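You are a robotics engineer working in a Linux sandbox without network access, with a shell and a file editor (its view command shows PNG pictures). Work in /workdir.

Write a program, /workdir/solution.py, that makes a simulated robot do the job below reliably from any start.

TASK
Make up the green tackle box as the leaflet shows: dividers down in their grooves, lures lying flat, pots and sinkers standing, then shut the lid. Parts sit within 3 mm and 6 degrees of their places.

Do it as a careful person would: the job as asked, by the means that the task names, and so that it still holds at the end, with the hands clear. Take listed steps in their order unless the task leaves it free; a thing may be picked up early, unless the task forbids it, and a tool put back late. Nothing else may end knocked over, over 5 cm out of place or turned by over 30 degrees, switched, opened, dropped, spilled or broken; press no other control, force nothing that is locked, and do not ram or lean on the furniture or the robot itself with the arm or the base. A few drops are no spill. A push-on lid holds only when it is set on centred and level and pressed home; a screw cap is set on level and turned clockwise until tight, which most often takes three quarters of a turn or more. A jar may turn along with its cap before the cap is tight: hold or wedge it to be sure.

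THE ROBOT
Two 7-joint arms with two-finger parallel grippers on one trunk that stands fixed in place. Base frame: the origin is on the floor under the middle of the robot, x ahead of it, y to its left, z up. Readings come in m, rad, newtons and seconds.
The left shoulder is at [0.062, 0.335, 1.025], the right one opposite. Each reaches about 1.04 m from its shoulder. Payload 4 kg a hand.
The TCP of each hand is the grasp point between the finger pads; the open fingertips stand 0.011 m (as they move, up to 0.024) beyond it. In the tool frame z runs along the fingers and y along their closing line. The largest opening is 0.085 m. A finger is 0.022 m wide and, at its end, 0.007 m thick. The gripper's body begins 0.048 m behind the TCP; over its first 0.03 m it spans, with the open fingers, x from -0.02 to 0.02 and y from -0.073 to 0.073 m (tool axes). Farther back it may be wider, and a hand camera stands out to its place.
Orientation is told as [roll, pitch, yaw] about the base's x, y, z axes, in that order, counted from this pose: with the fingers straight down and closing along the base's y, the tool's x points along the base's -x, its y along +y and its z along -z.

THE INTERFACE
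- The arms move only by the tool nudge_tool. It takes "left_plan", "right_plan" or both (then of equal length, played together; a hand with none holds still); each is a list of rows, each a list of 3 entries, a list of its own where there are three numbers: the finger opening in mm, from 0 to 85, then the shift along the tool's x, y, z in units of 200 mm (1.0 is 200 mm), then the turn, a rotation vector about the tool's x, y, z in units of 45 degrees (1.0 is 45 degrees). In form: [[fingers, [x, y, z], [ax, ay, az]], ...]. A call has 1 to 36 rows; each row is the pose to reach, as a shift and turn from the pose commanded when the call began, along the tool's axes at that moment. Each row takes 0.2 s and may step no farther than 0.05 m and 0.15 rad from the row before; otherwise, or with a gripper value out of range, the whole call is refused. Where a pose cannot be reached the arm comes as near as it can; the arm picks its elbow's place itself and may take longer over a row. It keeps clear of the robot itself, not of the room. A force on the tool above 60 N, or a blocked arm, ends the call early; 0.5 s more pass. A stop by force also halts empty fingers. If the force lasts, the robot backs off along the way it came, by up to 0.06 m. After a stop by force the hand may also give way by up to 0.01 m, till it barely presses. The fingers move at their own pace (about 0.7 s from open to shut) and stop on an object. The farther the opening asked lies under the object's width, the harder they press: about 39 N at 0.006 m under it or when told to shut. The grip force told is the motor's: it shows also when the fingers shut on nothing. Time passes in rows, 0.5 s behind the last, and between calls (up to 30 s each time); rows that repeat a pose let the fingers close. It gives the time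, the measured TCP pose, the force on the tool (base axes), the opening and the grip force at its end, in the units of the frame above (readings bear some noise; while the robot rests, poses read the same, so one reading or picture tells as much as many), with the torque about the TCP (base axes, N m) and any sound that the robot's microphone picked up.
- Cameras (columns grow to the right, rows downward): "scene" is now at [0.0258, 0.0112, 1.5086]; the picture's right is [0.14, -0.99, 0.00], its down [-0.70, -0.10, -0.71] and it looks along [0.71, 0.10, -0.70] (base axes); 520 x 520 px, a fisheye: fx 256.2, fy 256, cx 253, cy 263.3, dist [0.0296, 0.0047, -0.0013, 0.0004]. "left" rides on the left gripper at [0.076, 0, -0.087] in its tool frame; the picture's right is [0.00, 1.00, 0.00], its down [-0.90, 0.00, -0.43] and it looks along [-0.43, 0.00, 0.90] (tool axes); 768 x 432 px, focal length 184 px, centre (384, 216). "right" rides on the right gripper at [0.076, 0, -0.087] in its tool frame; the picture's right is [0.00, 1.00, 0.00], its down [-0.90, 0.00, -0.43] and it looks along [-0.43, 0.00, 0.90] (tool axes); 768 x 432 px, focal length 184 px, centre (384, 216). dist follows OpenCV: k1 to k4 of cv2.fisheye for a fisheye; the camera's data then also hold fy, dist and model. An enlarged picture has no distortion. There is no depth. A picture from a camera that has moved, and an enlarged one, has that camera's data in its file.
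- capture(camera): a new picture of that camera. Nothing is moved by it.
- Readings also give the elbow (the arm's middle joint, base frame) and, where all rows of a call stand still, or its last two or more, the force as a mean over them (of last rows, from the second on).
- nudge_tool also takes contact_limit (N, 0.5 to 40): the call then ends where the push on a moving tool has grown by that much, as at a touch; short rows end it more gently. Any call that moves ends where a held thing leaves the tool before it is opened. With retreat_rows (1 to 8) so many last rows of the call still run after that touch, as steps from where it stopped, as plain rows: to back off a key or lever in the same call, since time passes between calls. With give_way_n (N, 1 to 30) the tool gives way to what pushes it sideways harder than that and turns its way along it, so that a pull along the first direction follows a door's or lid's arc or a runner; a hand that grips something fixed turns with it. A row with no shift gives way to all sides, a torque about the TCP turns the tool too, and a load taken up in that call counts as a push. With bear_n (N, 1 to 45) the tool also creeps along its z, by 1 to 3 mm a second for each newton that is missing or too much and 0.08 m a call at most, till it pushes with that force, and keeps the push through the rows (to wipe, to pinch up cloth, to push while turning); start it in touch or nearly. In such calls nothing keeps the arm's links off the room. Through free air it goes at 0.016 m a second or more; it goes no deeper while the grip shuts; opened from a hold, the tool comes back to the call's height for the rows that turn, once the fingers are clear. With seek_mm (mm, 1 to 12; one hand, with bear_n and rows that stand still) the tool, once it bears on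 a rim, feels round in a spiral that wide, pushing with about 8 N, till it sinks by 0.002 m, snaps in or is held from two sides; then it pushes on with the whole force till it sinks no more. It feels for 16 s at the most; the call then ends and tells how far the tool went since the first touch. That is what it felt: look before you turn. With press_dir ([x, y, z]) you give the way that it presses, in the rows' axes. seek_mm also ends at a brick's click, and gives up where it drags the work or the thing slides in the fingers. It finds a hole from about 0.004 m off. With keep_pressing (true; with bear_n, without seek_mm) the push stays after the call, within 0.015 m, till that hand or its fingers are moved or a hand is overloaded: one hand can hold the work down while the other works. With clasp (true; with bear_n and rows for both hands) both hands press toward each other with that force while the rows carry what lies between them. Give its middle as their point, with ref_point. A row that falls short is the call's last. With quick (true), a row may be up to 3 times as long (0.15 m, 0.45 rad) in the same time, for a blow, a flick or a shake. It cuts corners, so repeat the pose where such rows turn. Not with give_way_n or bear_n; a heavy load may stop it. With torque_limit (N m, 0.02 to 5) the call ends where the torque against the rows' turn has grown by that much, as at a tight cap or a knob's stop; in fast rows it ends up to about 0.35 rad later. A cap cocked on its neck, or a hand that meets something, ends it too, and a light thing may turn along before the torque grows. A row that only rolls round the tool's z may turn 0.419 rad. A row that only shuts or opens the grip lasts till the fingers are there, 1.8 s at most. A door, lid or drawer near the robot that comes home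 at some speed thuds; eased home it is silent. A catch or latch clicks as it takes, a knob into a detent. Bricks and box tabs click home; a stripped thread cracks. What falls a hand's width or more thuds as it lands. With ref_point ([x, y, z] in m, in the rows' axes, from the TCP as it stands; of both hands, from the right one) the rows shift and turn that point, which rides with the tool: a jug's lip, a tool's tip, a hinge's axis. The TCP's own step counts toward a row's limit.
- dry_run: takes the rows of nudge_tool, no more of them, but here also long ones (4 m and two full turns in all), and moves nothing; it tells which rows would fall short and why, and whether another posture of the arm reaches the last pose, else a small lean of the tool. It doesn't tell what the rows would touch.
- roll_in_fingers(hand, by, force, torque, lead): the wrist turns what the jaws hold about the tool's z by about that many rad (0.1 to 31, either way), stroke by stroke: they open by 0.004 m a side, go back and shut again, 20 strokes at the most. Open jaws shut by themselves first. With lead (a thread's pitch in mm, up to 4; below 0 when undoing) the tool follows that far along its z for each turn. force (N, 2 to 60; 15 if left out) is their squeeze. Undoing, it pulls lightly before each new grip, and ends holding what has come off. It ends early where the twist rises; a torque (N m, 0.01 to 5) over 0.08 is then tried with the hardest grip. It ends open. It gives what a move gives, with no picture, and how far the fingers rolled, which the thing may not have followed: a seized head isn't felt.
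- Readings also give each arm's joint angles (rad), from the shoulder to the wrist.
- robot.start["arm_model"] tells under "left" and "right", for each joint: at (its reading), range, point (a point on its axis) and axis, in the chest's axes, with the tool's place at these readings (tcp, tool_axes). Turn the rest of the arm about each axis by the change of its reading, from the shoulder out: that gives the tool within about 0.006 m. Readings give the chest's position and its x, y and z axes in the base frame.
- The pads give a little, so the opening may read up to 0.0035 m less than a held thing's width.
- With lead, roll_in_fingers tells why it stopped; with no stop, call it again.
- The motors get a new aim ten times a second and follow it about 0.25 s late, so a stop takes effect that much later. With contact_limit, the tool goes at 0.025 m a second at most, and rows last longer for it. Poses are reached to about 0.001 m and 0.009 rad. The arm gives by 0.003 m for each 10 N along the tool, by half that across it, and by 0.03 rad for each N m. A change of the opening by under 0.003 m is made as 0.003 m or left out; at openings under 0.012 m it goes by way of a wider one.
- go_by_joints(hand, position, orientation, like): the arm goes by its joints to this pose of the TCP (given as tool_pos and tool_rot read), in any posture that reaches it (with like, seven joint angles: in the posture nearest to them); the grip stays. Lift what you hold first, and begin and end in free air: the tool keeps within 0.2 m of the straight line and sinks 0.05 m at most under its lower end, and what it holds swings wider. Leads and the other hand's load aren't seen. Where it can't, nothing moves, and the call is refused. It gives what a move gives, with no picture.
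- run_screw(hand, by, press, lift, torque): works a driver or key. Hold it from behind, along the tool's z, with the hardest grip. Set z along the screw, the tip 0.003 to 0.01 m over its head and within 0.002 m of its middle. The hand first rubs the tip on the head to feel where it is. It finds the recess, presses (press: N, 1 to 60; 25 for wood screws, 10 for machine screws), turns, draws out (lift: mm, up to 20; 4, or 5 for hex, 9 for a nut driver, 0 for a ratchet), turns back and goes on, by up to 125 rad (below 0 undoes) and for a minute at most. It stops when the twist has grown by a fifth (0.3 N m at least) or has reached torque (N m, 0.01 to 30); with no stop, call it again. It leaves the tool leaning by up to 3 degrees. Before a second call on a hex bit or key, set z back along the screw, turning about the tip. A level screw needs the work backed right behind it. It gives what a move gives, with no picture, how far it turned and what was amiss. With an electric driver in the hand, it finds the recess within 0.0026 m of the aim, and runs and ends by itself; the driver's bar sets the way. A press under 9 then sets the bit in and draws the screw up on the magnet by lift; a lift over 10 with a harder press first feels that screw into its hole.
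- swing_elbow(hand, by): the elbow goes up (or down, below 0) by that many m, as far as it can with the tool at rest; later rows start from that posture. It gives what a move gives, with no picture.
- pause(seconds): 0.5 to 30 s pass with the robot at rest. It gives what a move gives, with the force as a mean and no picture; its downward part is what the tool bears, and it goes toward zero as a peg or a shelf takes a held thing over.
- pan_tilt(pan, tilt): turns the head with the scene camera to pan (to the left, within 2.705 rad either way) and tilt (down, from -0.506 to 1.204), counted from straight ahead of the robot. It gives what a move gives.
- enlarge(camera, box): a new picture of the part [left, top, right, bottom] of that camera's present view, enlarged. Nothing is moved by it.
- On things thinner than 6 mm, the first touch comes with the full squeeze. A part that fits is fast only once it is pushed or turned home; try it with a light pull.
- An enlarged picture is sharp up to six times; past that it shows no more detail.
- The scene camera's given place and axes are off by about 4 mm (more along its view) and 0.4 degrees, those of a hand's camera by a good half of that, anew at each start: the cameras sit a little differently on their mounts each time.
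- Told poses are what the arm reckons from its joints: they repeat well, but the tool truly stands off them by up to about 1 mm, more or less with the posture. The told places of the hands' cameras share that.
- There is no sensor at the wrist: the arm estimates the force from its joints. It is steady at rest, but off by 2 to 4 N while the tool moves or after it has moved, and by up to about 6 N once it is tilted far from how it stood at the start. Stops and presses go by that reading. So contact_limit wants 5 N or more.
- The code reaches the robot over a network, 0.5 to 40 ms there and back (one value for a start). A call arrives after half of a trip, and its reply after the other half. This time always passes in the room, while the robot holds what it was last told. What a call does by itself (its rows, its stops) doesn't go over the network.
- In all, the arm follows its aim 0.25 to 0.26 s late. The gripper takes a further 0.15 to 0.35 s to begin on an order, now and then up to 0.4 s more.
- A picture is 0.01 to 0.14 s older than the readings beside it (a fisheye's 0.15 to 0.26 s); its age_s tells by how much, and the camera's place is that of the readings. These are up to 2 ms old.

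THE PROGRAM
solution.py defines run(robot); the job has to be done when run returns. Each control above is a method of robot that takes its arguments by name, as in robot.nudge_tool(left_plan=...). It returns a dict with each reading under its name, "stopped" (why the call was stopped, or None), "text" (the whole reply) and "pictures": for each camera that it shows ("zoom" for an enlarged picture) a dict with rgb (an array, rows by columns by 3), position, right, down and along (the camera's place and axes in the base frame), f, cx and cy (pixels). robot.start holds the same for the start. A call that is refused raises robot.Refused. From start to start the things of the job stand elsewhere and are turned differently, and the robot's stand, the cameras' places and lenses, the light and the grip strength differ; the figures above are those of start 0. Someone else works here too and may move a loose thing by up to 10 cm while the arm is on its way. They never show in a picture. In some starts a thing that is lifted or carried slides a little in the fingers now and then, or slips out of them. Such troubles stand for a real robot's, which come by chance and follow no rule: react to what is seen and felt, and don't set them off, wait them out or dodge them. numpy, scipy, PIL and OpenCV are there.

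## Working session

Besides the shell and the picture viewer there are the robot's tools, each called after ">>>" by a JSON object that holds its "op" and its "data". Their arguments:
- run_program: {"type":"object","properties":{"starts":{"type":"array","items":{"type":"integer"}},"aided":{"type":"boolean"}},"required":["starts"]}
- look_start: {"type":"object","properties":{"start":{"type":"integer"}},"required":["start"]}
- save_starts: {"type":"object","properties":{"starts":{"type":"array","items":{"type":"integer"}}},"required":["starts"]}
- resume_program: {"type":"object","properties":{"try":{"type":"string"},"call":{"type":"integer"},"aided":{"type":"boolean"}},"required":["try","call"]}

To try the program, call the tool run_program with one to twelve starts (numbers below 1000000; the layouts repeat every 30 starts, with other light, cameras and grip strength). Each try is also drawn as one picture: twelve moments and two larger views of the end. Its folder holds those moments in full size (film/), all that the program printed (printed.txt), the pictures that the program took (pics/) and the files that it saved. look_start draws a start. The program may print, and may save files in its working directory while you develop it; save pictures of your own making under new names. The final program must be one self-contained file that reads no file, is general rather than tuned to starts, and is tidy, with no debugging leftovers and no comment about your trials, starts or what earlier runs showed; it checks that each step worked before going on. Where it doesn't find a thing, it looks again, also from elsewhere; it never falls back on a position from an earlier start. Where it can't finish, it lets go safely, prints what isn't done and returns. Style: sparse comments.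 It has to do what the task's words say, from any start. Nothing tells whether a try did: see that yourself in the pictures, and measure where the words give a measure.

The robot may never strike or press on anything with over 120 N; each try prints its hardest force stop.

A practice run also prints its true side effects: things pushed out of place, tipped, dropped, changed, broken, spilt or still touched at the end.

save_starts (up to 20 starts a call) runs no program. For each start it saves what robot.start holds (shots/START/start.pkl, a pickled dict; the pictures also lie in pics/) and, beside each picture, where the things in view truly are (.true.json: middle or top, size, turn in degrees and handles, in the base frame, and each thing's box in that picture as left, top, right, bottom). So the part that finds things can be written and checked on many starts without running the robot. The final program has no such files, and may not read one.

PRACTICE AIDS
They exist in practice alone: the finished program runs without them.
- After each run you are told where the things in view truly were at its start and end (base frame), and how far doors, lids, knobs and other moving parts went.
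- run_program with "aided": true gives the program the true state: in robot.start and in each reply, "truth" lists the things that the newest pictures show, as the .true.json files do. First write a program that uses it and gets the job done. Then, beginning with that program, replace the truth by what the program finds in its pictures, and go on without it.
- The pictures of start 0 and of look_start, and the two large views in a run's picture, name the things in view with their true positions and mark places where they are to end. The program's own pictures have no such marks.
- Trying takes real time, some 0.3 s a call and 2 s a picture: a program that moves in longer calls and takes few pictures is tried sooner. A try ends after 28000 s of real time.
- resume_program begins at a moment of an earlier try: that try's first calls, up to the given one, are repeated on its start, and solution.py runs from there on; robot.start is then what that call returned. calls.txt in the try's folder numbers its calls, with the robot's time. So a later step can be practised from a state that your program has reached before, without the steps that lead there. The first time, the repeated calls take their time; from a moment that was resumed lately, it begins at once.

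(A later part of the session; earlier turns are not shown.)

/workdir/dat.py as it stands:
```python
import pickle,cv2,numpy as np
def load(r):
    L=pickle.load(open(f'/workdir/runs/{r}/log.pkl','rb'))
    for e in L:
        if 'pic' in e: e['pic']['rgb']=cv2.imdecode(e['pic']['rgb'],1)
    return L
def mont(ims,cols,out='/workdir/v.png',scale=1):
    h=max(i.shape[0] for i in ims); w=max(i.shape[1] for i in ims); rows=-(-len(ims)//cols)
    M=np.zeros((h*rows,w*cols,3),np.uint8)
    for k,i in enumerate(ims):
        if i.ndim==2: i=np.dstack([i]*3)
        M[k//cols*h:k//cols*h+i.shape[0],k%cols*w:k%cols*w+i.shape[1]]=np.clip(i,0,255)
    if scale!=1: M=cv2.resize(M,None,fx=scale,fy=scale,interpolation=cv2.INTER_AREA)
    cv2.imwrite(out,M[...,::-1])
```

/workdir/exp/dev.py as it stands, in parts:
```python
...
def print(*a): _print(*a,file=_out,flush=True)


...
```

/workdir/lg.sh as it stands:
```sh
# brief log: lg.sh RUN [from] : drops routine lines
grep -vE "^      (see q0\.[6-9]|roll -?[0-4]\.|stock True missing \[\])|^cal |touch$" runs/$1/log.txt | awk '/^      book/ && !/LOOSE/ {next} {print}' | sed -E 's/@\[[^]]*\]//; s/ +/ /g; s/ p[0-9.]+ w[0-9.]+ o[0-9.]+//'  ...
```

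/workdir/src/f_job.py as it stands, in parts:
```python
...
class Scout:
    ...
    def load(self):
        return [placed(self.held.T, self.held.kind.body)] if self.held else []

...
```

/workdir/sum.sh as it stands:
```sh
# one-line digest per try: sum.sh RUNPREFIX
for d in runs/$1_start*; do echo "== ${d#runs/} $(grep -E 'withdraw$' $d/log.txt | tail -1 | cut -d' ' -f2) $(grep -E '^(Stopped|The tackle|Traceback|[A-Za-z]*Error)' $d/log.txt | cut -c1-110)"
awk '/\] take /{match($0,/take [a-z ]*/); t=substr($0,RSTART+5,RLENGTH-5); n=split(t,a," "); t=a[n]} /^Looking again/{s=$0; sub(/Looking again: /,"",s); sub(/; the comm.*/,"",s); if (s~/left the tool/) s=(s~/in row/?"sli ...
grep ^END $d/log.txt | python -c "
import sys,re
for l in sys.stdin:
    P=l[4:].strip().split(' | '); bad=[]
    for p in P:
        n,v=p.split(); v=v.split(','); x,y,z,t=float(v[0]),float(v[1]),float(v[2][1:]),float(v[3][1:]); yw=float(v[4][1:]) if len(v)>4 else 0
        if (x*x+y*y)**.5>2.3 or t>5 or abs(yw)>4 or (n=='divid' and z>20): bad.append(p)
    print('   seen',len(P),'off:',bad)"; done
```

>>> {"op": "run_program", "data": {"starts": [132,133,134,135,136,137,138,139,140,141,142,143], "aided": true}}

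```text
start 132: the program ran to its end; ended at 1416 s after 929 calls; force stops 0; side effects: none; picture: runs/048_start132/film.png
truly, at the start (base frame, m): green tackle box middle [0.54, 0.03, 0.757], turned 179.0 degrees; box divider middle [0.512, 0.385, 0.761], turned -96.0 degrees; box divider middle [0.508, 0.351, 0.761], turned -96.0 degrees; box divider middle [0.505, 0.317, 0.761], turned -96.0 degrees; box divider middle [0.501, 0.284, 0.761], turned -96.0 degrees; box divider middle [0.497, 0.25, 0.761], turned -96.0 degrees; box divider middle [0.493, 0.216, 0.761], turned -96.0 degrees; green minnow lure middle [0.706, 0.242, 0.748], turned 138.0 degrees; white popper lure middle [0.603, 0.371, 0.748], turned 130.0 degrees; orange crank lure middle [0.625, 0.268, 0.748], turned -168.0 degrees; yellow shot pot middle [0.711, 0.115, 0.753], turned 154.0 degrees; blue swivel pot middle [0.501, -0.24, 0.753], turned -140.0 degrees; red bead pot middle [0.712, -0.101, 0.753], turned -3.0 degrees; bell sinker middle [0.505, -0.141, 0.753], turned -26.0 degrees; bell sinker middle [0.61, -0.111, 0.753], turned -112.0 degrees; bell sinker middle [0.651, -0.323, 0.753], turned 154.0 degrees
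truly, at the end (base frame, m): green tackle box middle [0.54, 0.03, 0.757], turned 179.0 degrees; box divider middle [0.516, 0.061, 0.759], turned 179.0 degrees; box divider middle [0.589, 0.059, 0.759], turned 179.0 degrees; box divider middle [0.443, 0.002, 0.759], turned 0.0 degrees; box divider middle [0.563, 0.001, 0.759], turned -1.0 degrees; box divider middle [0.467, 0.001, 0.759], turned -1.0 degrees; box divider middle [0.636, 0.058, 0.759], turned 179.0 degrees; green minnow lure middle [0.611, 0.0, 0.752], turned 176.0 degrees; white popper lure middle [0.468, 0.061, 0.752], turned 178.0 degrees; orange crank lure middle [0.552, 0.059, 0.752], turned 179.0 degrees; yellow shot pot middle [0.539, 0.001, 0.757], turned 122.0 degrees; blue swivel pot middle [0.491, 0.002, 0.757], turned -122.0 degrees; red bead pot middle [0.611, 0.059, 0.757], turned -124.0 degrees; bell sinker middle [0.431, 0.002, 0.757], turned -116.0 degrees; bell sinker middle [0.645, 0.038, 0.775], turned 93.0 degrees; bell sinker middle [0.455, 0.001, 0.757], turned 145.0 degrees

start 133: the program ran to its end; ended at 910 s after 695 calls; force stops 0; side effects: none; picture: runs/048_start133/film.png
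truly, at the start (base frame, m): green tackle box middle [0.52, 0.037, 0.757], turned -24.0 degrees; box divider middle [0.419, 0.411, 0.761], turned -83.0 degrees; box divider middle [0.423, 0.377, 0.761], turned -83.0 degrees; box divider middle [0.427, 0.343, 0.761], turned -83.0 degrees; box divider middle [0.432, 0.31, 0.761], turned -83.0 degrees; box divider middle [0.436, 0.276, 0.761], turned -83.0 degrees; box divider middle [0.44, 0.242, 0.761], turned -83.0 degrees; green minnow lure middle [0.698, 0.194, 0.748], turned -3.0 degrees; white popper lure middle [0.613, 0.259, 0.748], turned -179.0 degrees; orange crank lure middle [0.625, 0.422, 0.748], turned 44.0 degrees; yellow shot pot middle [0.688, -0.343, 0.753], turned -124.0 degrees; blue swivel pot middle [0.544, -0.214, 0.753], turned 46.0 degrees; red bead pot middle [0.67, -0.124, 0.753], turned 88.0 degrees; bell sinker middle [0.615, -0.098, 0.753], turned 24.0 degrees; bell sinker middle [0.775, -0.161, 0.753], turned 50.0 degrees; bell sinker middle [0.794, -0.036, 0.753], turned -109.0 degrees
truly, at the end (base frame, m): green tackle box middle [0.519, 0.038, 0.757], turned -24.0 degrees; box divider middle [0.596, 0.036, 0.759], turned 156.0 degrees; box divider middle [0.419, 0.051, 0.759], turned 156.0 degrees; box divider middle [0.618, 0.026, 0.759], turned 156.0 degrees; box divider middle [0.508, 0.075, 0.759], turned 156.0 degrees; box divider middle [0.463, 0.03, 0.759], turned 155.0 degrees; box divider middle [0.528, 0.002, 0.759], turned -24.0 degrees; green minnow lure middle [0.465, 0.093, 0.752], turned -25.0 degrees; white popper lure middle [0.572, -0.018, 0.752], turned 154.0 degrees; orange crank lure middle [0.496, 0.015, 0.752], turned -24.0 degrees; yellow shot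 pot middle [0.53, 0.065, 0.757], turned -117.0 degrees; blue swivel pot middle [0.574, 0.046, 0.757], turned 37.0 degrees; red bead pot middle [0.441, 0.04, 0.757], turned 87.0 degrees; bell sinker middle [0.408, 0.056, 0.757], turned 78.0 degrees; bell sinker middle [0.607, 0.031, 0.757], turned 77.0 degrees; bell sinker middle [0.63, 0.021, 0.757], turned 147.0 degrees

start 134: the program ran to its end; ended at 1803 s after 1203 calls; force stops 0; side effects: none; picture: runs/048_start134/film.png
truly, at the start (base frame, m): green tackle box middle [0.54, 0.082, 0.757], turned -88.0 degrees; box divider middle [0.409, 0.446, 0.761], turned -100.0 degrees; box divider middle [0.403, 0.412, 0.761], turned -100.0 degrees; box divider middle [0.397, 0.379, 0.761], turned -100.0 degrees; box divider middle [0.392, 0.345, 0.761], turned -100.0 degrees; box divider middle [0.386, 0.312, 0.761], turned -100.0 degrees; box divider middle [0.38, 0.278, 0.761], turned -100.0 degrees; green minnow lure middle [0.547, 0.412, 0.748], turned -94.0 degrees; white popper lure middle [0.582, 0.277, 0.748], turned -40.0 degrees; orange crank lure middle [0.644, 0.449, 0.748], turned 114.0 degrees; yellow shot pot middle [0.681, 0.084, 0.753], turned -87.0 degrees; blue swivel pot middle [0.358, -0.085, 0.753], turned 47.0 degrees; red bead pot middle [0.429, -0.109, 0.753], turned 65.0 degrees; bell sinker middle [0.344, -0.221, 0.753], turned -138.0 degrees; bell sinker middle [0.431, 0.112, 0.753], turned 139.0 degrees; bell sinker middle [0.639, -0.117, 0.753], turned -139.0 degrees
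truly, at the end (base frame, m): green tackle box middle [0.492, 0.08, 0.757], turned -89.0 degrees; box divider middle [0.464, 0.056, 0.759], turned -89.0 degrees; box divider middle [0.522, 0.104, 0.759], turned 90.0 degrees; box divider middle [0.462, 0.176, 0.759], turned -90.0 degrees; box divider middle [0.463, 0.128, 0.759], turned -89.0 degrees; box divider middle [0.523, -0.016, 0.759], turned 91.0 degrees; box divider middle [0.523, 0.008, 0.759], turned 91.0 degrees; green minnow lure middle [0.521, 0.151, 0.752], turned -91.0 degrees; white popper lure middle [0.464, 0.007, 0.752], turned 90.0 degrees; orange crank lure middle [0.463, 0.091, 0.752], turned 88.0 degrees; yellow shot pot middle [0.522, 0.079, 0.757], turned 86.0 degrees; blue swivel pot middle [0.522, 0.034, 0.757], turned 49.0 degrees; red bead pot middle [0.463, 0.151, 0.757], turned 58.0 degrees; bell sinker middle [0.524, -0.029, 0.757], turned 10.0 degrees; bell sinker middle [0.463, 0.189, 0.757], turned -125.0 degrees; bell sinker middle [0.525, -0.003, 0.757], turned -142.0 degrees

start 135: the program ran to its end; ended at 846 s after 665 calls; force stops 0; side effects: none; picture: runs/048_start135/film.png
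truly, at the start (base frame, m): green tackle box middle [0.36, -0.029, 0.757], turned -178.0 degrees; box divider middle [0.404, 0.365, 0.761], turned -111.0 degrees; box divider middle [0.391, 0.333, 0.761], turned -111.0 degrees; box divider middle [0.379, 0.301, 0.761], turned -111.0 degrees; box divider middle [0.367, 0.27, 0.761], turned -111.0 degrees; box divider middle [0.354, 0.238, 0.761], turned -111.0 degrees; box divider middle [0.342, 0.206, 0.761], turned -111.0 degrees; green minnow lure middle [0.421, 0.087, 0.748], turned -18.0 degrees; white popper lure middle [0.569, 0.33, 0.748], turned -84.0 degrees; orange crank lure middle [0.333, 0.131, 0.748], turned 1.0 degrees; yellow shot pot middle [0.437, -0.175, 0.753], turned 136.0 degrees; blue swivel pot middle [0.557, -0.225, 0.753], turned -63.0 degrees; red bead pot middle [0.507, -0.319, 0.753], turned 84.0 degrees; bell sinker middle [0.267, 0.172, 0.753], turned -153.0 degrees; bell sinker middle [0.513, -0.183, 0.753], turned 91.0 degrees; bell sinker middle [0.442, -0.285, 0.753], turned 94.0 degrees
truly, at the end (base frame, m): green tackle box middle [0.359, -0.029, 0.757], turned -178.0 degrees; box divider middle [0.384, -0.057, 0.759], turned 2.0 degrees; box divider middle [0.288, -0.061, 0.759], turned 2.0 degrees; box divider middle [0.265, -0.062, 0.759], turned 3.0 degrees; box divider middle [0.406, 0.003, 0.759], turned -178.0 degrees; box divider middle [0.334, 0.0, 0.759], turned -178.0 degrees; box divider middle [0.454, 0.005, 0.759], turned -178.0 degrees; green minnow lure middle [0.433, -0.055, 0.752], turned 3.0 degrees; white popper lure middle [0.286, -0.002, 0.752], turned 2.0 degrees; orange crank lure middle [0.371, 0.002, 0.752], turned 2.0 degrees; yellow shot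 pot middle [0.36, -0.058, 0.757], turned -105.0 degrees; blue swivel pot middle [0.312, -0.06, 0.757], turned 23.0 degrees; red bead pot middle [0.43, 0.004, 0.757], turned 113.0 degrees; bell sinker middle [0.467, 0.006, 0.757], turned 86.0 degrees; bell sinker middle [0.252, -0.063, 0.757], turned 147.0 degrees; bell sinker middle [0.277, -0.062, 0.757], turned 35.0 degrees

start 136: the program ran to its end; ended at 1282 s after 920 calls; force stops 0; side effects: none; picture: runs/048_start136/film.png
truly, at the start (base frame, m): green tackle box middle [0.567, -0.003, 0.757], turned 146.0 degrees; box divider middle [0.379, 0.274, 0.761], turned -95.0 degrees; box divider middle [0.375, 0.24, 0.761], turned -95.0 degrees; box divider middle [0.372, 0.207, 0.761], turned -95.0 degrees; box divider middle [0.369, 0.173, 0.761], turned -95.0 degrees; box divider middle [0.366, 0.139, 0.761], turned -95.0 degrees; box divider middle [0.363, 0.105, 0.761], turned -95.0 degrees; green minnow lure middle [0.496, 0.267, 0.748], turned -143.0 degrees; white popper lure middle [0.639, 0.409, 0.748], turned -63.0 degrees; orange crank lure middle [0.497, 0.43, 0.748], turned 80.0 degrees; yellow shot pot middle [0.385, -0.127, 0.753], turned 76.0 degrees; blue swivel pot middle [0.366, -0.061, 0.753], turned 109.0 degrees; red bead pot middle [0.517, -0.169, 0.753], turned 167.0 degrees; bell sinker middle [0.394, -0.227, 0.753], turned -46.0 degrees; bell sinker middle [0.54, -0.401, 0.753], turned 157.0 degrees; bell sinker middle [0.658, -0.322, 0.753], turned -119.0 degrees
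truly, at the end (base frame, m): green tackle box middle [0.567, -0.003, 0.757], turned 146.0 degrees; box divider middle [0.663, -0.034, 0.759], turned 146.0 degrees; box divider middle [0.564, 0.034, 0.759], turned -34.0 degrees; box divider middle [0.624, -0.006, 0.759], turned -34.0 degrees; box divider middle [0.472, 0.026, 0.759], turned -34.0 degrees; box divider middle [0.491, 0.013, 0.759], turned -34.0 degrees; box divider middle [0.571, -0.042, 0.759], turned -34.0 degrees; green minnow lure middle [0.609, -0.069, 0.752], turned 144.0 degrees; white popper lure middle [0.525, 0.061, 0.752], turned -35.0 degrees; orange crank lure middle [0.595, 0.014, 0.752], turned 147.0 degrees; yellow shot pot middle [0.551, -0.027, 0.757], turned 127.0 degrees; blue swivel pot middle [0.511, -0.001, 0.757], turned -4.0 degrees; red bead pot middle [0.643, -0.02, 0.757], turned -151.0 degrees; bell sinker middle [0.461, 0.033, 0.757], turned -45.0 degrees; bell sinker middle [0.481, 0.02, 0.757], turned -156.0 degrees; bell sinker middle [0.673, -0.04, 0.757], turned -159.0 degrees

start 137: the program ran to its end; ended at 794 s after 626 calls; force stops 0; side effects: none; picture: runs/048_start137/film.png
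truly, at the start (base frame, m): green tackle box middle [0.551, 0.071, 0.757], turned -170.0 degrees; box divider middle [0.491, 0.506, 0.761], turned -78.0 degrees; box divider middle [0.498, 0.473, 0.761], turned -78.0 degrees; box divider middle [0.505, 0.44, 0.761], turned -78.0 degrees; box divider middle [0.513, 0.407, 0.761], turned -78.0 degrees; box divider middle [0.52, 0.374, 0.761], turned -78.0 degrees; box divider middle [0.527, 0.34, 0.761], turned -78.0 degrees; green minnow lure middle [0.553, 0.253, 0.748], turned -148.0 degrees; white popper lure middle [0.713, 0.225, 0.748], turned -96.0 degrees; orange crank lure middle [0.421, 0.203, 0.748], turned -155.0 degrees; yellow shot pot middle [0.619, -0.184, 0.753], turned 64.0 degrees; blue swivel pot middle [0.537, -0.358, 0.753], turned -134.0 degrees; red bead pot middle [0.619, -0.276, 0.753], turned -161.0 degrees; bell sinker middle [0.738, -0.009, 0.753], turned 157.0 degrees; bell sinker middle [0.6, -0.093, 0.753], turned -171.0 degrees; bell sinker middle [0.827, -0.126, 0.753], turned -70.0 degrees
truly, at the end (base frame, m): green tackle box middle [0.551, 0.071, 0.757], turned -171.0 degrees; box divider middle [0.593, 0.107, 0.759], turned -170.0 degrees; box divider middle [0.461, 0.026, 0.759], turned 9.0 degrees; box divider middle [0.579, 0.046, 0.759], turned 9.0 degrees; box divider middle [0.484, 0.03, 0.759], turned 9.0 degrees; box divider middle [0.641, 0.115, 0.759], turned -171.0 degrees; box divider middle [0.522, 0.095, 0.759], turned -171.0 degrees; green minnow lure middle [0.627, 0.053, 0.752], turned -171.0 degrees; white popper lure middle [0.476, 0.088, 0.752], turned 9.0 degrees; orange crank lure middle [0.558, 0.101, 0.752], turned -170.0 degrees; yellow shot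 pot middle [0.555, 0.041, 0.757], turned 96.0 degrees; blue swivel pot middle [0.508, 0.034, 0.757], turned -84.0 degrees; red bead pot middle [0.617, 0.111, 0.757], turned -124.0 degrees; bell sinker middle [0.448, 0.025, 0.757], turned 90.0 degrees; bell sinker middle [0.474, 0.029, 0.757], turned 88.0 degrees; bell sinker middle [0.653, 0.118, 0.757], turned 1.0 degrees

start 138: the program ran to its end; ended at 924 s after 684 calls; force stops 0; side effects: none; picture: runs/048_start138/film.png
truly, at the start (base frame, m): green tackle box middle [0.517, -0.046, 0.757], turned -94.0 degrees; box divider middle [0.373, 0.369, 0.761], turned -63.0 degrees; box divider middle [0.388, 0.339, 0.761], turned -63.0 degrees; box divider middle [0.404, 0.308, 0.761], turned -63.0 degrees; box divider middle [0.419, 0.278, 0.761], turned -63.0 degrees; box divider middle [0.434, 0.247, 0.761], turned -63.0 degrees; box divider middle [0.449, 0.217, 0.761], turned -63.0 degrees; green minnow lure middle [0.349, 0.009, 0.748], turned -81.0 degrees; white popper lure middle [0.618, 0.44, 0.748], turned 139.0 degrees; orange crank lure middle [0.353, 0.427, 0.748], turned -176.0 degrees; yellow shot pot middle [0.389, -0.189, 0.753], turned -144.0 degrees; blue swivel pot middle [0.45, -0.369, 0.753], turned -29.0 degrees; red bead pot middle [0.335, -0.381, 0.753], turned -44.0 degrees; bell sinker middle [0.416, 0.01, 0.753], turned 62.0 degrees; bell sinker middle [0.299, -0.085, 0.753], turned -94.0 degrees; bell sinker middle [0.559, -0.219, 0.753], turned 40.0 degrees
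truly, at the end (base frame, m): green tackle box middle [0.517, -0.049, 0.757], turned -94.0 degrees; box divider middle [0.54, -0.147, 0.759], turned 87.0 degrees; box divider middle [0.485, -0.072, 0.759], turned -93.0 degrees; box divider middle [0.49, 0.0, 0.759], turned -93.0 degrees; box divider middle [0.493, 0.049, 0.759], turned -94.0 degrees; box divider middle [0.541, -0.123, 0.759], turned 87.0 degrees; box divider middle [0.548, -0.027, 0.759], turned 87.0 degrees; green minnow lure middle [0.551, 0.02, 0.752], turned -93.0 degrees; white popper lure middle [0.483, -0.119, 0.752], turned 86.0 degrees; orange crank lure middle [0.487, -0.036, 0.752], turned 87.0 degrees; yellow shot pot middle [0.546, -0.051, 0.757], turned -179.0 degrees; blue swivel pot middle [0.544, -0.098, 0.757], turned -89.0 degrees; red bead pot middle [0.49, 0.025, 0.757], turned 86.0 degrees; bell sinker middle [0.494, 0.061, 0.757], turned 99.0 degrees; bell sinker middle [0.539, -0.159, 0.757], turned -147.0 degrees; bell sinker middle [0.541, -0.136, 0.757], turned 48.0 degrees

start 139: the program ran to its end; ended at 114 s after 65 calls; force stops 0; side effects: none; picture: runs/048_start139/film.png
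truly, at the start (base frame, m): green tackle box middle [0.639, -0.026, 0.757], turned 77.0 degrees; box divider middle [0.512, 0.347, 0.761], turned -83.0 degrees; box divider middle [0.516, 0.313, 0.761], turned -83.0 degrees; box divider middle [0.52, 0.28, 0.761], turned -83.0 degrees; box divider middle [0.524, 0.246, 0.761], turned -83.0 degrees; box divider middle [0.528, 0.212, 0.761], turned -83.0 degrees; box divider middle [0.532, 0.178, 0.761], turned -83.0 degrees; green minnow lure middle [0.482, -0.006, 0.748], turned 177.0 degrees; white popper lure middle [0.822, -0.04, 0.748], turned 83.0 degrees; orange crank lure middle [0.705, 0.222, 0.748], turned 59.0 degrees; yellow shot pot middle [0.462, -0.141, 0.753], turned -125.0 degrees; blue swivel pot middle [0.797, -0.158, 0.753], turned -156.0 degrees; red bead pot middle [0.522, -0.297, 0.753], turned -31.0 degrees; bell sinker middle [0.63, -0.284, 0.753], turned 152.0 degrees; bell sinker middle [0.746, -0.365, 0.753], turned 77.0 degrees; bell sinker middle [0.452, -0.058, 0.753], turned -75.0 degrees
truly, at the end (base frame, m): green tackle box middle [0.662, -0.064, 0.757], turned 76.0 degrees; box divider middle [0.512, 0.347, 0.761], turned -83.0 degrees; box divider middle [0.516, 0.313, 0.761], turned -83.0 degrees; box divider middle [0.52, 0.28, 0.761], turned -83.0 degrees; box divider middle [0.524, 0.246, 0.761], turned -83.0 degrees; box divider middle [0.528, 0.212, 0.761], turned -83.0 degrees; box divider middle [0.532, 0.178, 0.761], turned -83.0 degrees; green minnow lure middle [0.482, -0.006, 0.748], turned 177.0 degrees; white popper lure middle [0.822, -0.04, 0.748], turned 83.0 degrees; orange crank lure middle [0.705, 0.222, 0.748], turned 59.0 degrees; yellow shot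 pot middle [0.462, -0.141, 0.753], turned -125.0 degrees; blue swivel pot middle [0.797, -0.158, 0.753], turned -156.0 degrees; red bead pot middle [0.522, -0.297, 0.753], turned -31.0 degrees; bell sinker middle [0.63, -0.284, 0.753], turned 152.0 degrees; bell sinker middle [0.746, -0.365, 0.753], turned 77.0 degrees; bell sinker middle [0.452, -0.058, 0.753], turned -75.0 degrees

start 140: the program ran to its end; ended at 2023 s after 1350 calls; force stops 0; side effects: none; picture: runs/048_start140/film.png
truly, at the start (base frame, m): green tackle box middle [0.536, -0.042, 0.757], turned 155.0 degrees; box divider middle [0.485, 0.293, 0.761], turned -94.0 degrees; box divider middle [0.482, 0.259, 0.761], turned -94.0 degrees; box divider middle [0.48, 0.226, 0.761], turned -94.0 degrees; box divider middle [0.478, 0.192, 0.761], turned -94.0 degrees; box divider middle [0.476, 0.158, 0.761], turned -94.0 degrees; box divider middle [0.474, 0.124, 0.761], turned -94.0 degrees; green minnow lure middle [0.694, 0.253, 0.748], turned 160.0 degrees; white popper lure middle [0.6, 0.295, 0.748], turned 65.0 degrees; orange crank lure middle [0.652, 0.405, 0.748], turned 160.0 degrees; yellow shot pot middle [0.617, 0.106, 0.753], turned 0.0 degrees; blue swivel pot middle [0.622, -0.215, 0.753], turned -57.0 degrees; red bead pot middle [0.551, -0.377, 0.753], turned 139.0 degrees; bell sinker middle [0.711, -0.031, 0.753], turned 5.0 degrees; bell sinker middle [0.733, -0.258, 0.753], turned -15.0 degrees; bell sinker middle [0.41, -0.2, 0.753], turned 159.0 degrees
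truly, at the end (base frame, m): green tackle box middle [0.536, -0.042, 0.757], turned 156.0 degrees; box divider middle [0.635, -0.055, 0.759], turned -24.0 degrees; box divider middle [0.526, -0.006, 0.759], turned 156.0 degrees; box divider middle [0.592, -0.035, 0.759], turned 156.0 degrees; box divider middle [0.458, -0.04, 0.759], turned -24.0 degrees; box divider middle [0.436, -0.03, 0.759], turned -24.0 degrees; box divider middle [0.546, -0.079, 0.759], turned -24.0 degrees; green minnow lure middle [0.59, -0.1, 0.752], turned 156.0 degrees; white popper lure middle [0.483, 0.014, 0.752], turned -24.0 degrees; orange crank lure middle [0.559, -0.021, 0.752], turned 156.0 degrees; yellow shot pot middle [0.523, -0.07, 0.757], turned -44.0 degrees; blue swivel pot middle [0.48, -0.049, 0.757], turned 146.0 degrees; red bead pot middle [0.612, -0.045, 0.757], turned 153.0 degrees; bell sinker middle [0.425, -0.026, 0.757], turned -103.0 degrees; bell sinker middle [0.447, -0.035, 0.757], turned 35.0 degrees; bell sinker middle [0.647, -0.06, 0.757], turned 32.0 degrees

start 141: the program ran to its end; ended at 901 s after 644 calls; force stops 0; side effects: none; picture: runs/048_start141/film.png
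truly, at the start (base frame, m): green tackle box middle [0.515, 0.057, 0.757], turned 177.0 degrees; box divider middle [0.491, 0.352, 0.761], turned -112.0 degrees; box divider middle [0.479, 0.321, 0.761], turned -112.0 degrees; box divider middle [0.466, 0.289, 0.761], turned -112.0 degrees; box divider middle [0.454, 0.258, 0.761], turned -112.0 degrees; box divider middle [0.441, 0.226, 0.761], turned -112.0 degrees; box divider middle [0.429, 0.194, 0.761], turned -112.0 degrees; green minnow lure middle [0.334, 0.117, 0.748], turned -78.0 degrees; white popper lure middle [0.335, 0.426, 0.748], turned -45.0 degrees; orange crank lure middle [0.557, 0.199, 0.748], turned -105.0 degrees; yellow shot pot middle [0.604, -0.184, 0.753], turned -55.0 degrees; blue swivel pot middle [0.525, -0.47, 0.753], turned -2.0 degrees; red bead pot middle [0.534, -0.133, 0.753], turned -23.0 degrees; bell sinker middle [0.593, -0.3, 0.753], turned -93.0 degrees; bell sinker middle [0.488, -0.167, 0.753], turned 10.0 degrees; bell sinker middle [0.361, -0.231, 0.753], turned -128.0 degrees
truly, at the end (base frame, m): green tackle box middle [0.514, 0.058, 0.757], turned 176.0 degrees; box divider middle [0.536, 0.027, 0.759], turned -4.0 degrees; box divider middle [0.44, 0.033, 0.759], turned -4.0 degrees; box divider middle [0.416, 0.035, 0.759], turned -4.0 degrees; box divider middle [0.611, 0.081, 0.759], turned 176.0 degrees; box divider middle [0.563, 0.083, 0.759], turned 176.0 degrees; box divider middle [0.491, 0.088, 0.759], turned 176.0 degrees; green minnow lure middle [0.583, 0.024, 0.752], turned 177.0 degrees; white popper lure middle [0.444, 0.092, 0.752], turned -8.0 degrees; orange crank lure middle [0.528, 0.086, 0.752], turned 176.0 degrees; yellow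 shot pot middle [0.512, 0.028, 0.757], turned -59.0 degrees; blue swivel pot middle [0.464, 0.031, 0.757], turned 41.0 degrees; red bead pot middle [0.588, 0.081, 0.757], turned -52.0 degrees; bell sinker middle [0.404, 0.035, 0.757], turned 145.0 degrees; bell sinker middle [0.428, 0.033, 0.757], turned -114.0 degrees; bell sinker middle [0.623, 0.08, 0.757], turned 109.0 degrees

start 142: the program ran to its end; ended at 770 s after 633 calls; force stops 0; side effects: none; picture: runs/048_start142/film.png
truly, at the start (base frame, m): green tackle box middle [0.572, 0.065, 0.757], turned 76.0 degrees; box divider middle [0.525, 0.41, 0.761], turned -90.0 degrees; box divider middle [0.525, 0.376, 0.761], turned -90.0 degrees; box divider middle [0.525, 0.342, 0.761], turned -90.0 degrees; box divider middle [0.525, 0.308, 0.761], turned -90.0 degrees; box divider middle [0.525, 0.274, 0.761], turned -90.0 degrees; box divider middle [0.525, 0.24, 0.761], turned -90.0 degrees; green minnow lure middle [0.53, 0.49, 0.748], turned -20.0 degrees; white popper lure middle [0.619, 0.321, 0.748], turned -99.0 degrees; orange crank lure middle [0.453, 0.34, 0.748], turned -71.0 degrees; yellow shot pot middle [0.638, -0.305, 0.753], turned 139.0 degrees; blue swivel pot middle [0.568, -0.315, 0.753], turned -2.0 degrees; red bead pot middle [0.652, -0.142, 0.753], turned -65.0 degrees; bell sinker middle [0.508, -0.394, 0.753], turned 40.0 degrees; bell sinker middle [0.449, -0.072, 0.753], turned 99.0 degrees; bell sinker middle [0.497, -0.19, 0.753], turned -103.0 degrees
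truly, at the end (base frame, m): green tackle box middle [0.571, 0.064, 0.757], turned 76.0 degrees; box divider middle [0.588, 0.01, 0.759], turned -104.0 degrees; box divider middle [0.565, 0.164, 0.759], turned -104.0 degrees; box divider middle [0.537, 0.048, 0.759], turned -104.0 degrees; box divider middle [0.559, 0.141, 0.759], turned -104.0 degrees; box divider middle [0.576, -0.036, 0.759], turned -104.0 degrees; box divider middle [0.605, 0.08, 0.759], turned -104.0 degrees; green minnow lure middle [0.525, 0.0, 0.752], turned -104.0 degrees; white popper lure middle [0.616, 0.126, 0.752], turned 75.0 degrees; orange crank lure middle [0.595, 0.045, 0.752], turned -104.0 degrees; yellow shot pot middle [0.542, 0.071, 0.757], turned 173.0 degrees; blue swivel pot middle [0.553, 0.118, 0.757], turned 40.0 degrees; red bead pot middle [0.582, -0.012, 0.757], turned -36.0 degrees; bell sinker middle [0.562, 0.153, 0.757], turned 18.0 degrees; bell sinker middle [0.574, -0.048, 0.757], turned 91.0 degrees; bell sinker middle [0.568, 0.177, 0.757], turned -90.0 degrees

start 143: the program ran to its end; ended at 2432 s after 1583 calls; force stops 0; side effects: none; picture: runs/048_start143/film.png
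truly, at the start (base frame, m): green tackle box middle [0.457, 0.016, 0.757], turned -76.0 degrees; box divider middle [0.332, 0.356, 0.761], turned -99.0 degrees; box divider middle [0.326, 0.323, 0.761], turned -99.0 degrees; box divider middle [0.321, 0.289, 0.761], turned -99.0 degrees; box divider middle [0.316, 0.256, 0.761], turned -99.0 degrees; box divider middle [0.311, 0.222, 0.761], turned -99.0 degrees; box divider middle [0.306, 0.188, 0.761], turned -99.0 degrees; green minnow lure middle [0.236, 0.253, 0.748], turned -88.0 degrees; white popper lure middle [0.498, 0.206, 0.748], turned 35.0 degrees; orange crank lure middle [0.302, 0.432, 0.748], turned 167.0 degrees; yellow shot pot middle [0.541, -0.251, 0.753], turned -79.0 degrees; blue swivel pot middle [0.28, -0.203, 0.753], turned 143.0 degrees; red bead pot middle [0.368, -0.409, 0.753], turned 146.0 degrees; bell sinker middle [0.334, -0.161, 0.753], turned -132.0 degrees; bell sinker middle [0.341, -0.086, 0.753], turned 32.0 degrees; bell sinker middle [0.485, -0.296, 0.753], turned 117.0 degrees
truly, at the end (base frame, m): green tackle box middle [0.456, 0.015, 0.757], turned -75.0 degrees; box divider middle [0.509, -0.071, 0.759], turned 105.0 degrees; box divider middle [0.415, 0.054, 0.759], turned -76.0 degrees; box divider middle [0.434, -0.015, 0.759], turned -75.0 degrees; box divider middle [0.404, 0.101, 0.759], turned -75.0 degrees; box divider middle [0.503, -0.047, 0.759], turned 104.0 degrees; box divider middle [0.479, 0.046, 0.759], turned 105.0 degrees; green minnow lure middle [0.466, 0.093, 0.752], turned -79.0 degrees; white popper lure middle [0.446, -0.062, 0.752], turned 106.0 degrees; orange crank lure middle [0.424, 0.017, 0.752], turned 106.0 degrees; yellow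 shot pot middle [0.485, 0.023, 0.757], turned -24.0 degrees; blue swivel pot middle [0.497, -0.023, 0.757], turned 142.0 degrees; red bead pot middle [0.41, 0.078, 0.757], turned -136.0 degrees; bell sinker middle [0.4, 0.114, 0.757], turned 49.0 degrees; bell sinker middle [0.513, -0.083, 0.757], turned -157.0 degrees; bell sinker middle [0.507, -0.059, 0.757], turned -40.0 degrees
```

```bash
cd /workdir; sh sum.sh 048
```

```text
== 048_start132 1385s] Stopped: the next step is out of reach. Not done: sinker, shutting the lid.
slip sinker; SWINGSLIP sinker; the fingers didn't get the hold they were after; the fingers didn't get the hold they were after; the fingers didn't get the hold they were after; no free way for the arm; no free way for the arm; SWINGSLIP sinker; SWINGSLIP sinker; 

   seen 15 off: ['sinke 4,20,z35,t56']
== 048_start133 907s] The tackle box is made up and shut.

   seen 15 off: []
== 048_start134 1800s] The tackle box is made up and shut.
SWINGSLIP divider; something is in the fingers' way; the green minnow isn't where it was; SWINGSLIP sinker; 

   seen 15 off: ['sinke -1,3,z17,t0']
== 048_start135 843s] The tackle box is made up and shut.
no free way for the arm; 

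   seen 15 off: []
== 048_start136 1279s] The tackle box is made up and shut.

   seen 15 off: []
== 048_start137 792s] The tackle box is made up and shut.
the white popper isn't where it was; 

   seen 15 off: ['poppe -1,0,z12,t172,y0']
== 048_start138 922s] The tackle box is made up and shut.
the yellow shot pot isn't where it was; SWINGSLIP pot; 

   seen 15 off: []
== 048_start139 111s] Stopped: the lid has fallen shut. Not done: divider, divider, divider, divider, divider, divider, orange crank

   seen 15 off: ['divid 268,214,z21,t0', 'divid 236,202,z21,t0', 'divid 205,190,z21,t0', 'divid 172,178,z21,t0', 'divid 140,166,z21,t0', 'divid 108,154,z21,t0', 'minno 86,159,z8,t3,y-79', 'poppe -11,-120,z8,t3,y7', 'crank 300,56,z8,t3,y-17', 'shot -122,147,z13,t0', 'swive -107,-183,z13,t0', 'bead -188,110,z13,t0', 'sinke -113,8,z13,t0', 'sinke -164,-123,z13,t0', 'sinke -128,176,z13,t0']
== 048_start140 2019s] Stopped: too many tries to check. Not done: shutting the lid.
SWINGSLIP pot; slip sinker; SWINGSLIP popper; 

   seen 15 off: []
== 048_start141 898s] The tackle box is made up and shut.
SWINGSLIP sinker; 

   seen 15 off: []
== 048_start142 767s] The tackle box is made up and shut.

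   seen 15 off: []
== 048_start143 2429s] Stopped: dev time limit. Not done: orange crank, shutting the lid.
slip popper; the fingers didn't get the hold they were after; the fingers didn't get the hold they were after; the fingers didn't get the hold they were after; the fingers didn't get the hold they were after; 

   seen 15 off: ['poppe -0,0,z12,t172,y1']
```

```bash
cd /workdir
W=170 sh lg.sh 048_start139; echo; W=150 sh lg.sh 048_start137 | grep -n -B6 -A22 "isn't where"
```

```text
[13 20s] survey
[22 23s] confirm yellow shot pot
 locate yellow shot pot [-146. 139. 13.] t0 q0.81 err [ 1. -0. 0.] t0 8.0s
[33 50s] confirm sinker tilt101
 locate sinker [-298. -189. 11.] t0 q0.67 err [ 0. -0. -2.] t0 5.0s
[43 76s] prepare
[43 76s] make_room [ 0.465 -0.886 -0. ] 
[43 76s] draw_box [ 0.022 -0.038 0. ]
 pinch 1.5->6.0 25N [ 0. -1. 2.]
[56 107s] survey
Stopped: the lid has fallen shut. Not done: divider, divider, divider, divider, divider, divider, orange crank, white popper, green minnow, yellow shot pot, blue swivel p
[63 111s] withdraw
END divid 268,214,z21,t0 | divid 236,202,z21,t0 | divid 205,190,z21,t0 | divid 172,178,z21,t0 | divid 140,166,z21,t0 | divid 108,154,z21,t0 | minno 86,159,z8,t3,y-79 | po

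19- pinch 0.0->2.3 19N [ 0. -1. -1.]
20-[204 241s] put left p-0.0 w2.5 o9.0 lean0
21-[222 258s] take orange crank left p-0.3 w24 o41 lean0
22- pinch 18.5->23.9 18N [-1. -0. 1.]
23-[236 276s] put left lean0
24-[254 292s] take white popper left p-0.4 w22 o39 lean0
25:Looking again: the white popper isn't where it was
26-[261 304s] survey
27-[268 308s] inspect
28-[277 330s] take white popper left p-0.4 w22 o39 lean0
29- pinch 16.5->21.6 19N [-0. 0. 0.]
30-[288 353s] put left lean0
31-[306 373s] take green minnow left p-0.5 w20 o37 lean0
32- pinch 14.5->19.6 18N [ 0. -2. 0.]
33-[322 389s] put left lean0
34-[340 405s] take yellow shot pot right p-0.5 w28 o45 lean0
35- pinch 22.5->27.6 18N [ 0. -1. 0.]
36-[356 427s] put right lean0
37-[380 450s] take blue swivel pot right p-0.5 w28 o45 lean0
38- pinch 22.5->27.6 19N [ 1. 1. -1.]
39-[396 468s] put right lean0
40-[418 490s] take red bead pot right p-0.5 w28 o45 lean0
41- pinch 22.5->27.6 18N [ 0. 0. -1.]
42-[434 508s] put right lean0
43-[456 528s] take sinker right lean45
44- pinch 10.8->16.1 20N [-2. -1. 4.]
45-[468 548s] put right lean45
46-[490 579s] take sinker right lean45
47- pinch 10.8->16.3 19N [-0. -2. -0.]
```

```bash
cd /workdir; W=130 sh lg.sh 048_start140 | awk '/take orange/{f=1} f' | grep -v pinch | head -120
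```

```text
[232 278s] take orange crank left p-0.2 w24 o41 lean0
[249 298s] put left lean0
[269 315s] take white popper left p-0.4 w22 o39 lean0
[281 330s] put left lean0
[301 350s] take green minnow left p-0.5 w20 o37 lean0
[315 364s] put left lean0
[335 381s] take yellow shot pot left p-0.5 w28 o45 lean0
[349 398s] put left lean0
[367 414s] take blue swivel pot right lean40
[379 434s] put right lean40
 [381 438s] heard: thud | stopped (right hand): the held thing left the tool
Looking again: stopped (right hand): the held thing left the tool; the commanded pose is now the measured one
[382 439s] survey
[389 442s] take blue swivel pot right lean40
[400 459s] put right lean40
[420 479s] take red bead pot right p-0.5 w28 o45 lean0
[432 496s] put right lean0
[453 515s] take sinker right lean45
 see q0.57 [ 1.2 -0.4] t0
[466 533s] put right lean45
[486 551s] take sinker right lean45
 [497 574s] stopped in row 4 (right hand): the held thing left the tool
Looking again: stopped in row 4 (right hand): the held thing left the tool; the commanded pose is now the measured one
[498 575s] survey
[505 579s] take sinker right lean45
[517 595s] put right lean45
[538 624s] take sinker right lean45
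[550 653s] put right lean45
[571 684s] check
[571 684s] inspect
[581 706s] flatten orange crank box[-10. -29. 12.]
 roll -6.1
[589 715s] flatten white popper box[ 72. -29. 12.]
[598 729s] flatten green minnow box[-72. 30. 12.]
 book 8 [-2.3 -0.2 -0. ] 0.7 q0.65 LOOSE
[606 740s] clear green minnow box[-74. 29. 12.]
[606 740s] shove green minnow box[-74. 29. 12.] right lean0
[616 757s] check
[616 757s] inspect
 book 2 [ 2.2 -1.5 -2.1] -0.0 q0.90 LOOSE
[625 779s] clear divider box[98. 28. 17.]
[625 779s] take divider box[98. 28. 17.] right lean45
[638 799s] put right lean45
[652 810s] check
[652 810s] inspect
[661 834s] flatten orange crank box[-13. -28. 12.]
 roll -5.3
[669 855s] flatten white popper box[ 73. -29. 12.]
[677 866s] flatten green minnow box[-72. 30. 12.]
 book 8 [-2.8 -0.6 -0. ] 0.8 q0.64 LOOSE
[685 877s] clear green minnow box[-75. 29. 12.]
[685 877s] shove green minnow box[-75. 29. 12.] right lean0
[703 901s] check
[703 901s] inspect
 book 11 [-2.4 0.4 -0. ] 0.0 q0.86 LOOSE
[712 923s] clear red bead pot box[-74. -29. 17.]
[712 923s] shove red bead pot box[-74. -29. 17.] right lean40
[733 946s] check
[733 946s] inspect
 book 14 [-2.4 -0.8 -0. ] 0.0 q0.84 LOOSE
 book 8 [-3. 0.6 0. ] 0.7 q0.77 LOOSE
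[742 968s] clear sinker box[-111. -30. 15.]
[742 968s] clear green minnow box[-75. 30. 12.]
[742 968s] flatten green minnow box[-75. 30. 12.]
[749 990s] check
[749 990s] inspect
[758 1008s] flatten orange crank box[-11. -29. 12.]
 roll -5.2
 book 6 [-2.2 0.8 -0. ] -1.4 q0.68 LOOSE
[766 1029s] flatten white popper box[ 72. -29. 12.]
[774 1040s] flatten green minnow box[-74. 30. 12.]
 book 8 [-2.7 -0.3 -0. ] 1.6 q0.66 LOOSE
[782 1051s] clear orange crank box[-14. -29. 12.]
[782 1051s] shove orange crank box[-14. -29. 12.] left lean0
[798 1068s] clear green minnow box[-75. 29. 12.]
[798 1068s] shove green minnow box[-75. 29. 12.] left lean0
[814 1083s] check
[814 1083s] inspect
[824 1107s] flatten white popper box[ 72. -29. 12.]
 book 7 [ 2. 1.1 -0. ] -0.6 q0.83 LOOSE
[833 1121s] flatten orange crank box[-13. -30. 12.]
 roll -6.0
 book 6 [-5.1 -0.1 -0. ] -2.3 q0.73 LOOSE
[842 1142s] flatten green minnow box[-72. 30. 12.]
[849 1149s] clear orange crank box[-17. -30. 12.]
 book 6 [-5.1 -0.1 -0. ] -2.3 q0.73 LOOSE
[849 1149s] take white popper box[ 74. -28. 12.] left lean0
[863 1169s] put left p-0.5 w22 o31 lean0
 [864 1170s] stopped (left hand): the held thing left the tool
Looking again: stopped (left hand): the held thing left the tool; the commanded pose is now the measured one
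[865 1171s] survey
[872 1174s] inspect
 locate orange crank [-13. -30. 12.] t0 q0.87 err [ 2. -0. 1.] t3 2.0s
 locate orange crank [-13. -30. 12.] t0 q0.67 err [ 2. -1. 1.] t3 2.1s
 like0.69 like0.58 like0.60 like0.53 like0.53 like0.40 like0.49 like0.51 book 0 [-0.1 0.7 -0.6] -0.1 q0.86 
[891 1215s] confirm white popper
 locate white popper [-128. -144. 8.] t0 q0.65 err [2. 0. 0.] t172 2.4s
 like0.16 like0.16 like0.17 like0.17 like0.15 like0.17 like0.16 like0.16[901 1236s] turn_over white popper
[901 1236s] flatten white popper
[909 1254s] turn_over white popper
[909 1254s] take white popper left lean60
[922 1269s] put left lean54
[935 1291s] confirm white popper tilt114
 locate white popper [ -14. -230. 8.] t0 q0.74 err [ 0. -1. 0.] t25 1.5s
 like0.70 like0.68 like0.64 like0.49 like0.67 like0.72 like0.59 like0.44[945 1313s] take white popper left p-0.4 w22 o39 lean0
[957 1330s] put left lean0
 roll -28.0
 book 7 [ 1.5 -0.1 -0. ] 1.3 q0.74 LOOSE
[975 1348s] flatten white popper box[ 73. -30. 12.]
 roll -28.0
 book 7 [ 0.9 4. -0. ] 1.0 q0.84 LOOSE
[990 1363s] clear white popper box[ 73. -26. 12.]
 book 7 [ 0.9 4. -0. ] 1.0 q0.84 LOOSE
[990 1363s] coax white popper box[ 73. -26. 12.] right lean0 [0.004 0.007 0. ]
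[1002 1387s] inspect
 locate white popper [ 72. -30. 12.] t0 q0.83 err [ 2. -0. 0.] t25 3.4s
 locate white popper [ 74. -30. 12.] t0 q0.71 err [ 0. -0. 0.] t25 7.9s
 like0.73 like0.64 like0.46 like0.54 like0.76 like0.62 like0.42 like0.54 book 0 [-0.9 0. -0.7] -0.1 q0.90 
[1022 1441s] check
[1022 1441s] inspect
```

```bash
cd /workdir; grep -E "^cal" runs/048_start140/log.txt; awk '/^\[571/{f=1} /^\[849/{f=0} f' runs/048_start140/log.txt | grep -vE "touch|pinch" | awk '/^      book/ && !/book (2|6|7|8|11|14) / {next} {print}' | sed -E 's/@\[[^]]*\]//; s/ +/ /g' | cut -c1-70 | head -64 | paste - - | column -t -s$'\t'; cat t32.py
```

```text
cal left 0.93 [ 76.2   0.4 -87.7]
cal right 0.9 [ 76.8   0.5 -90. ]
import pickle,sys,numpy as np
# truth of the box's contents, in its frame, whenever it changes
L=pickle.load(open(f'runs/{sys.argv[1]}/log.pkl','rb')); a,b=map(int,sys.argv[2:4]); last={}; B=None; lastB=None
for e in L:
    if 'pic' not in e or not e.get('truth') or not a<=e['n']<=b: continue
    t=[t for t in e['truth'] if 'tackle' in t['name']]
    if not t: continue
    t=t[0]; c,s=np.cos(np.radians(t['yaw'])),np.sin(np.radians(t['yaw'])); out=[]
    B=np.array([*t['centre'][:2],t['yaw']/500])
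    if lastB is None or np.abs(B-lastB).max()>0.0015: out.append(f"BOX {t['centre'][:2]} {t['yaw']}"); lastB=B
    for u in e['truth']:
        if u is t: continue
        d=(np.array(u['centre'])-t['centre'])*1e3; p=np.array([c*d[0]+s*d[1],-s*d[0]+c*d[1],u['centre'][2]*1e3-740,u.get('tilt',0)/3,((u['yaw']-t['yaw']+90)%180-90)*('lure' in u['name'])])
        if abs(p[0])>125 or abs(p[1])>62 or p[2]>50: continue
        k=(u['name'],round(p[0]/24*2) if 'sinker' in u['name'] or 'divider' in u['name'] else 0, p[1]>0)
        if k not in last or np.abs(last[k]-p).max()>1.9:
            if not('divider' in u['name'] and u['tilt']<2 and p[2]<20): out.append(f"{u['name'].split()[1][:5]} {p[0]:.0f},{p[1]:.0f},z{p[2]:.0f} t{u['tilt']} y{p[4]:.0f}")
            last[k]=p
    if out: print(e['n'],e['by'][:2],' | '.join(out))bash: column: command not found
```

```bash
cd /workdir; python - <<'EOF'
import pickle
L=pickle.load(open('runs/048_start137/log.pkl','rb')); last=None
for e in L:
    for u in e.get('truth') or []:
        if 'popper' in u['name']:
            s=(u['centre'],u['yaw'],u['tilt'])
            if s!=last and e.get('n',0)<320: print(e.get('n'),s)
            last=s
EOF
grep -n "stock" runs/048_start139/log.txt; python - <<'EOF'
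import sys; sys.path.insert(0,'/workdir')
from t0 import *
L=[e for e in load('048_start139') if 'pic' in e and e['cam']=='scene']
print([e['n'] for e in L])
mont([e['pic']['rgb'] for e in L if e['n'] in (17,20,19,58,61,62)],3,scale=0.6)
EOF
sed -n '/    def box(self, before)/,/    def rack/p;/^def find_lid/,$p' src/cc_find.py
```

```text
4 ([0.713, 0.225, 0.748], -96.0, 3)
259 ([0.63, 0.215, 0.748], -93.0, 172)
293 ([0.475, 0.088, 0.822], 9.0, 172)
295 ([0.475, 0.089, 0.79], 9.0, 172)
305 ([0.476, 0.089, 0.752], 9.0, 172)
4:      stock True missing [] lid 125 whi0.85 ora0.86 gre0.87 red0.83 yel0.48 blu0.84 sin0.82 sin0.79 sin0.72
14:      stock True missing [] lid -3 yel0.81 sin0.67 whi0.88 ora0.86 gre0.87 red0.83 blu0.84 sin0.82 sin0.78
[16, 17, 18, 19, 20, 21, 22, 58, 59, 60, 61, 62, 63, 65]
    def box(self, before):
        """Pose and lid angle of the box, looked for also where it was before; None for both if it isn't seen."""
        green, guesses, found = self.coloured(100, 150, 0.11) & self.free, [] if before is None else [before], []
        for gaps in (12, 36):
            for _, _, cells in patches(tidied(green, gaps, 30), 15000, 80000):
                middle, sides, angle = cv2.minAreaRect(cells.astype(np.float32))
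                guesses += [flat_pose(*self.lifted(middle, 17 * MM), (angle + 90 * quarter) * DEG)
                            for quarter in ((0, 2) if sides[0] > sides[1] else (1, 3))]
        for T in guesses:
            T, quality = fit(T, [(view, BOX_SHAPE) for view in self.views], shifts(22 * MM, X, Y) + turns(9 * DEG, Z))
            opened, seen = find_lid(T, self.views, np.array([3, 95, 107, 119, 131, 143]) * DEG)
            stayed = before is not None and apart(T, before)[1] < 1
            found.append((quality + seen + 0.2 * stayed * (quality + seen > 0.6), T, opened))
        quality, T, opened = max(found, key=lambda f: f[0], default=(0, None, None))
        return (T, opened) if quality > 0.6 else (None, None)

    def rack(self):
def find_lid(box, views, angles):
    """The lid's angle, and the share of its outline seen there."""
    T, quality = max((fit(lid_pose(box, angle), [(view, LID_SHAPE) for view in views],
                          turns(7 * DEG, box[:3, 0]) + shifts(MM, X, Y)) for angle in angles), key=lambda f: f[1])
    local = inverse(box) @ T
    angle = np.arctan2(local[1, 2], local[1, 1])
    return LID_STOP if abs(angle - LID_STOP) < 4 * DEG else angle, quality
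```

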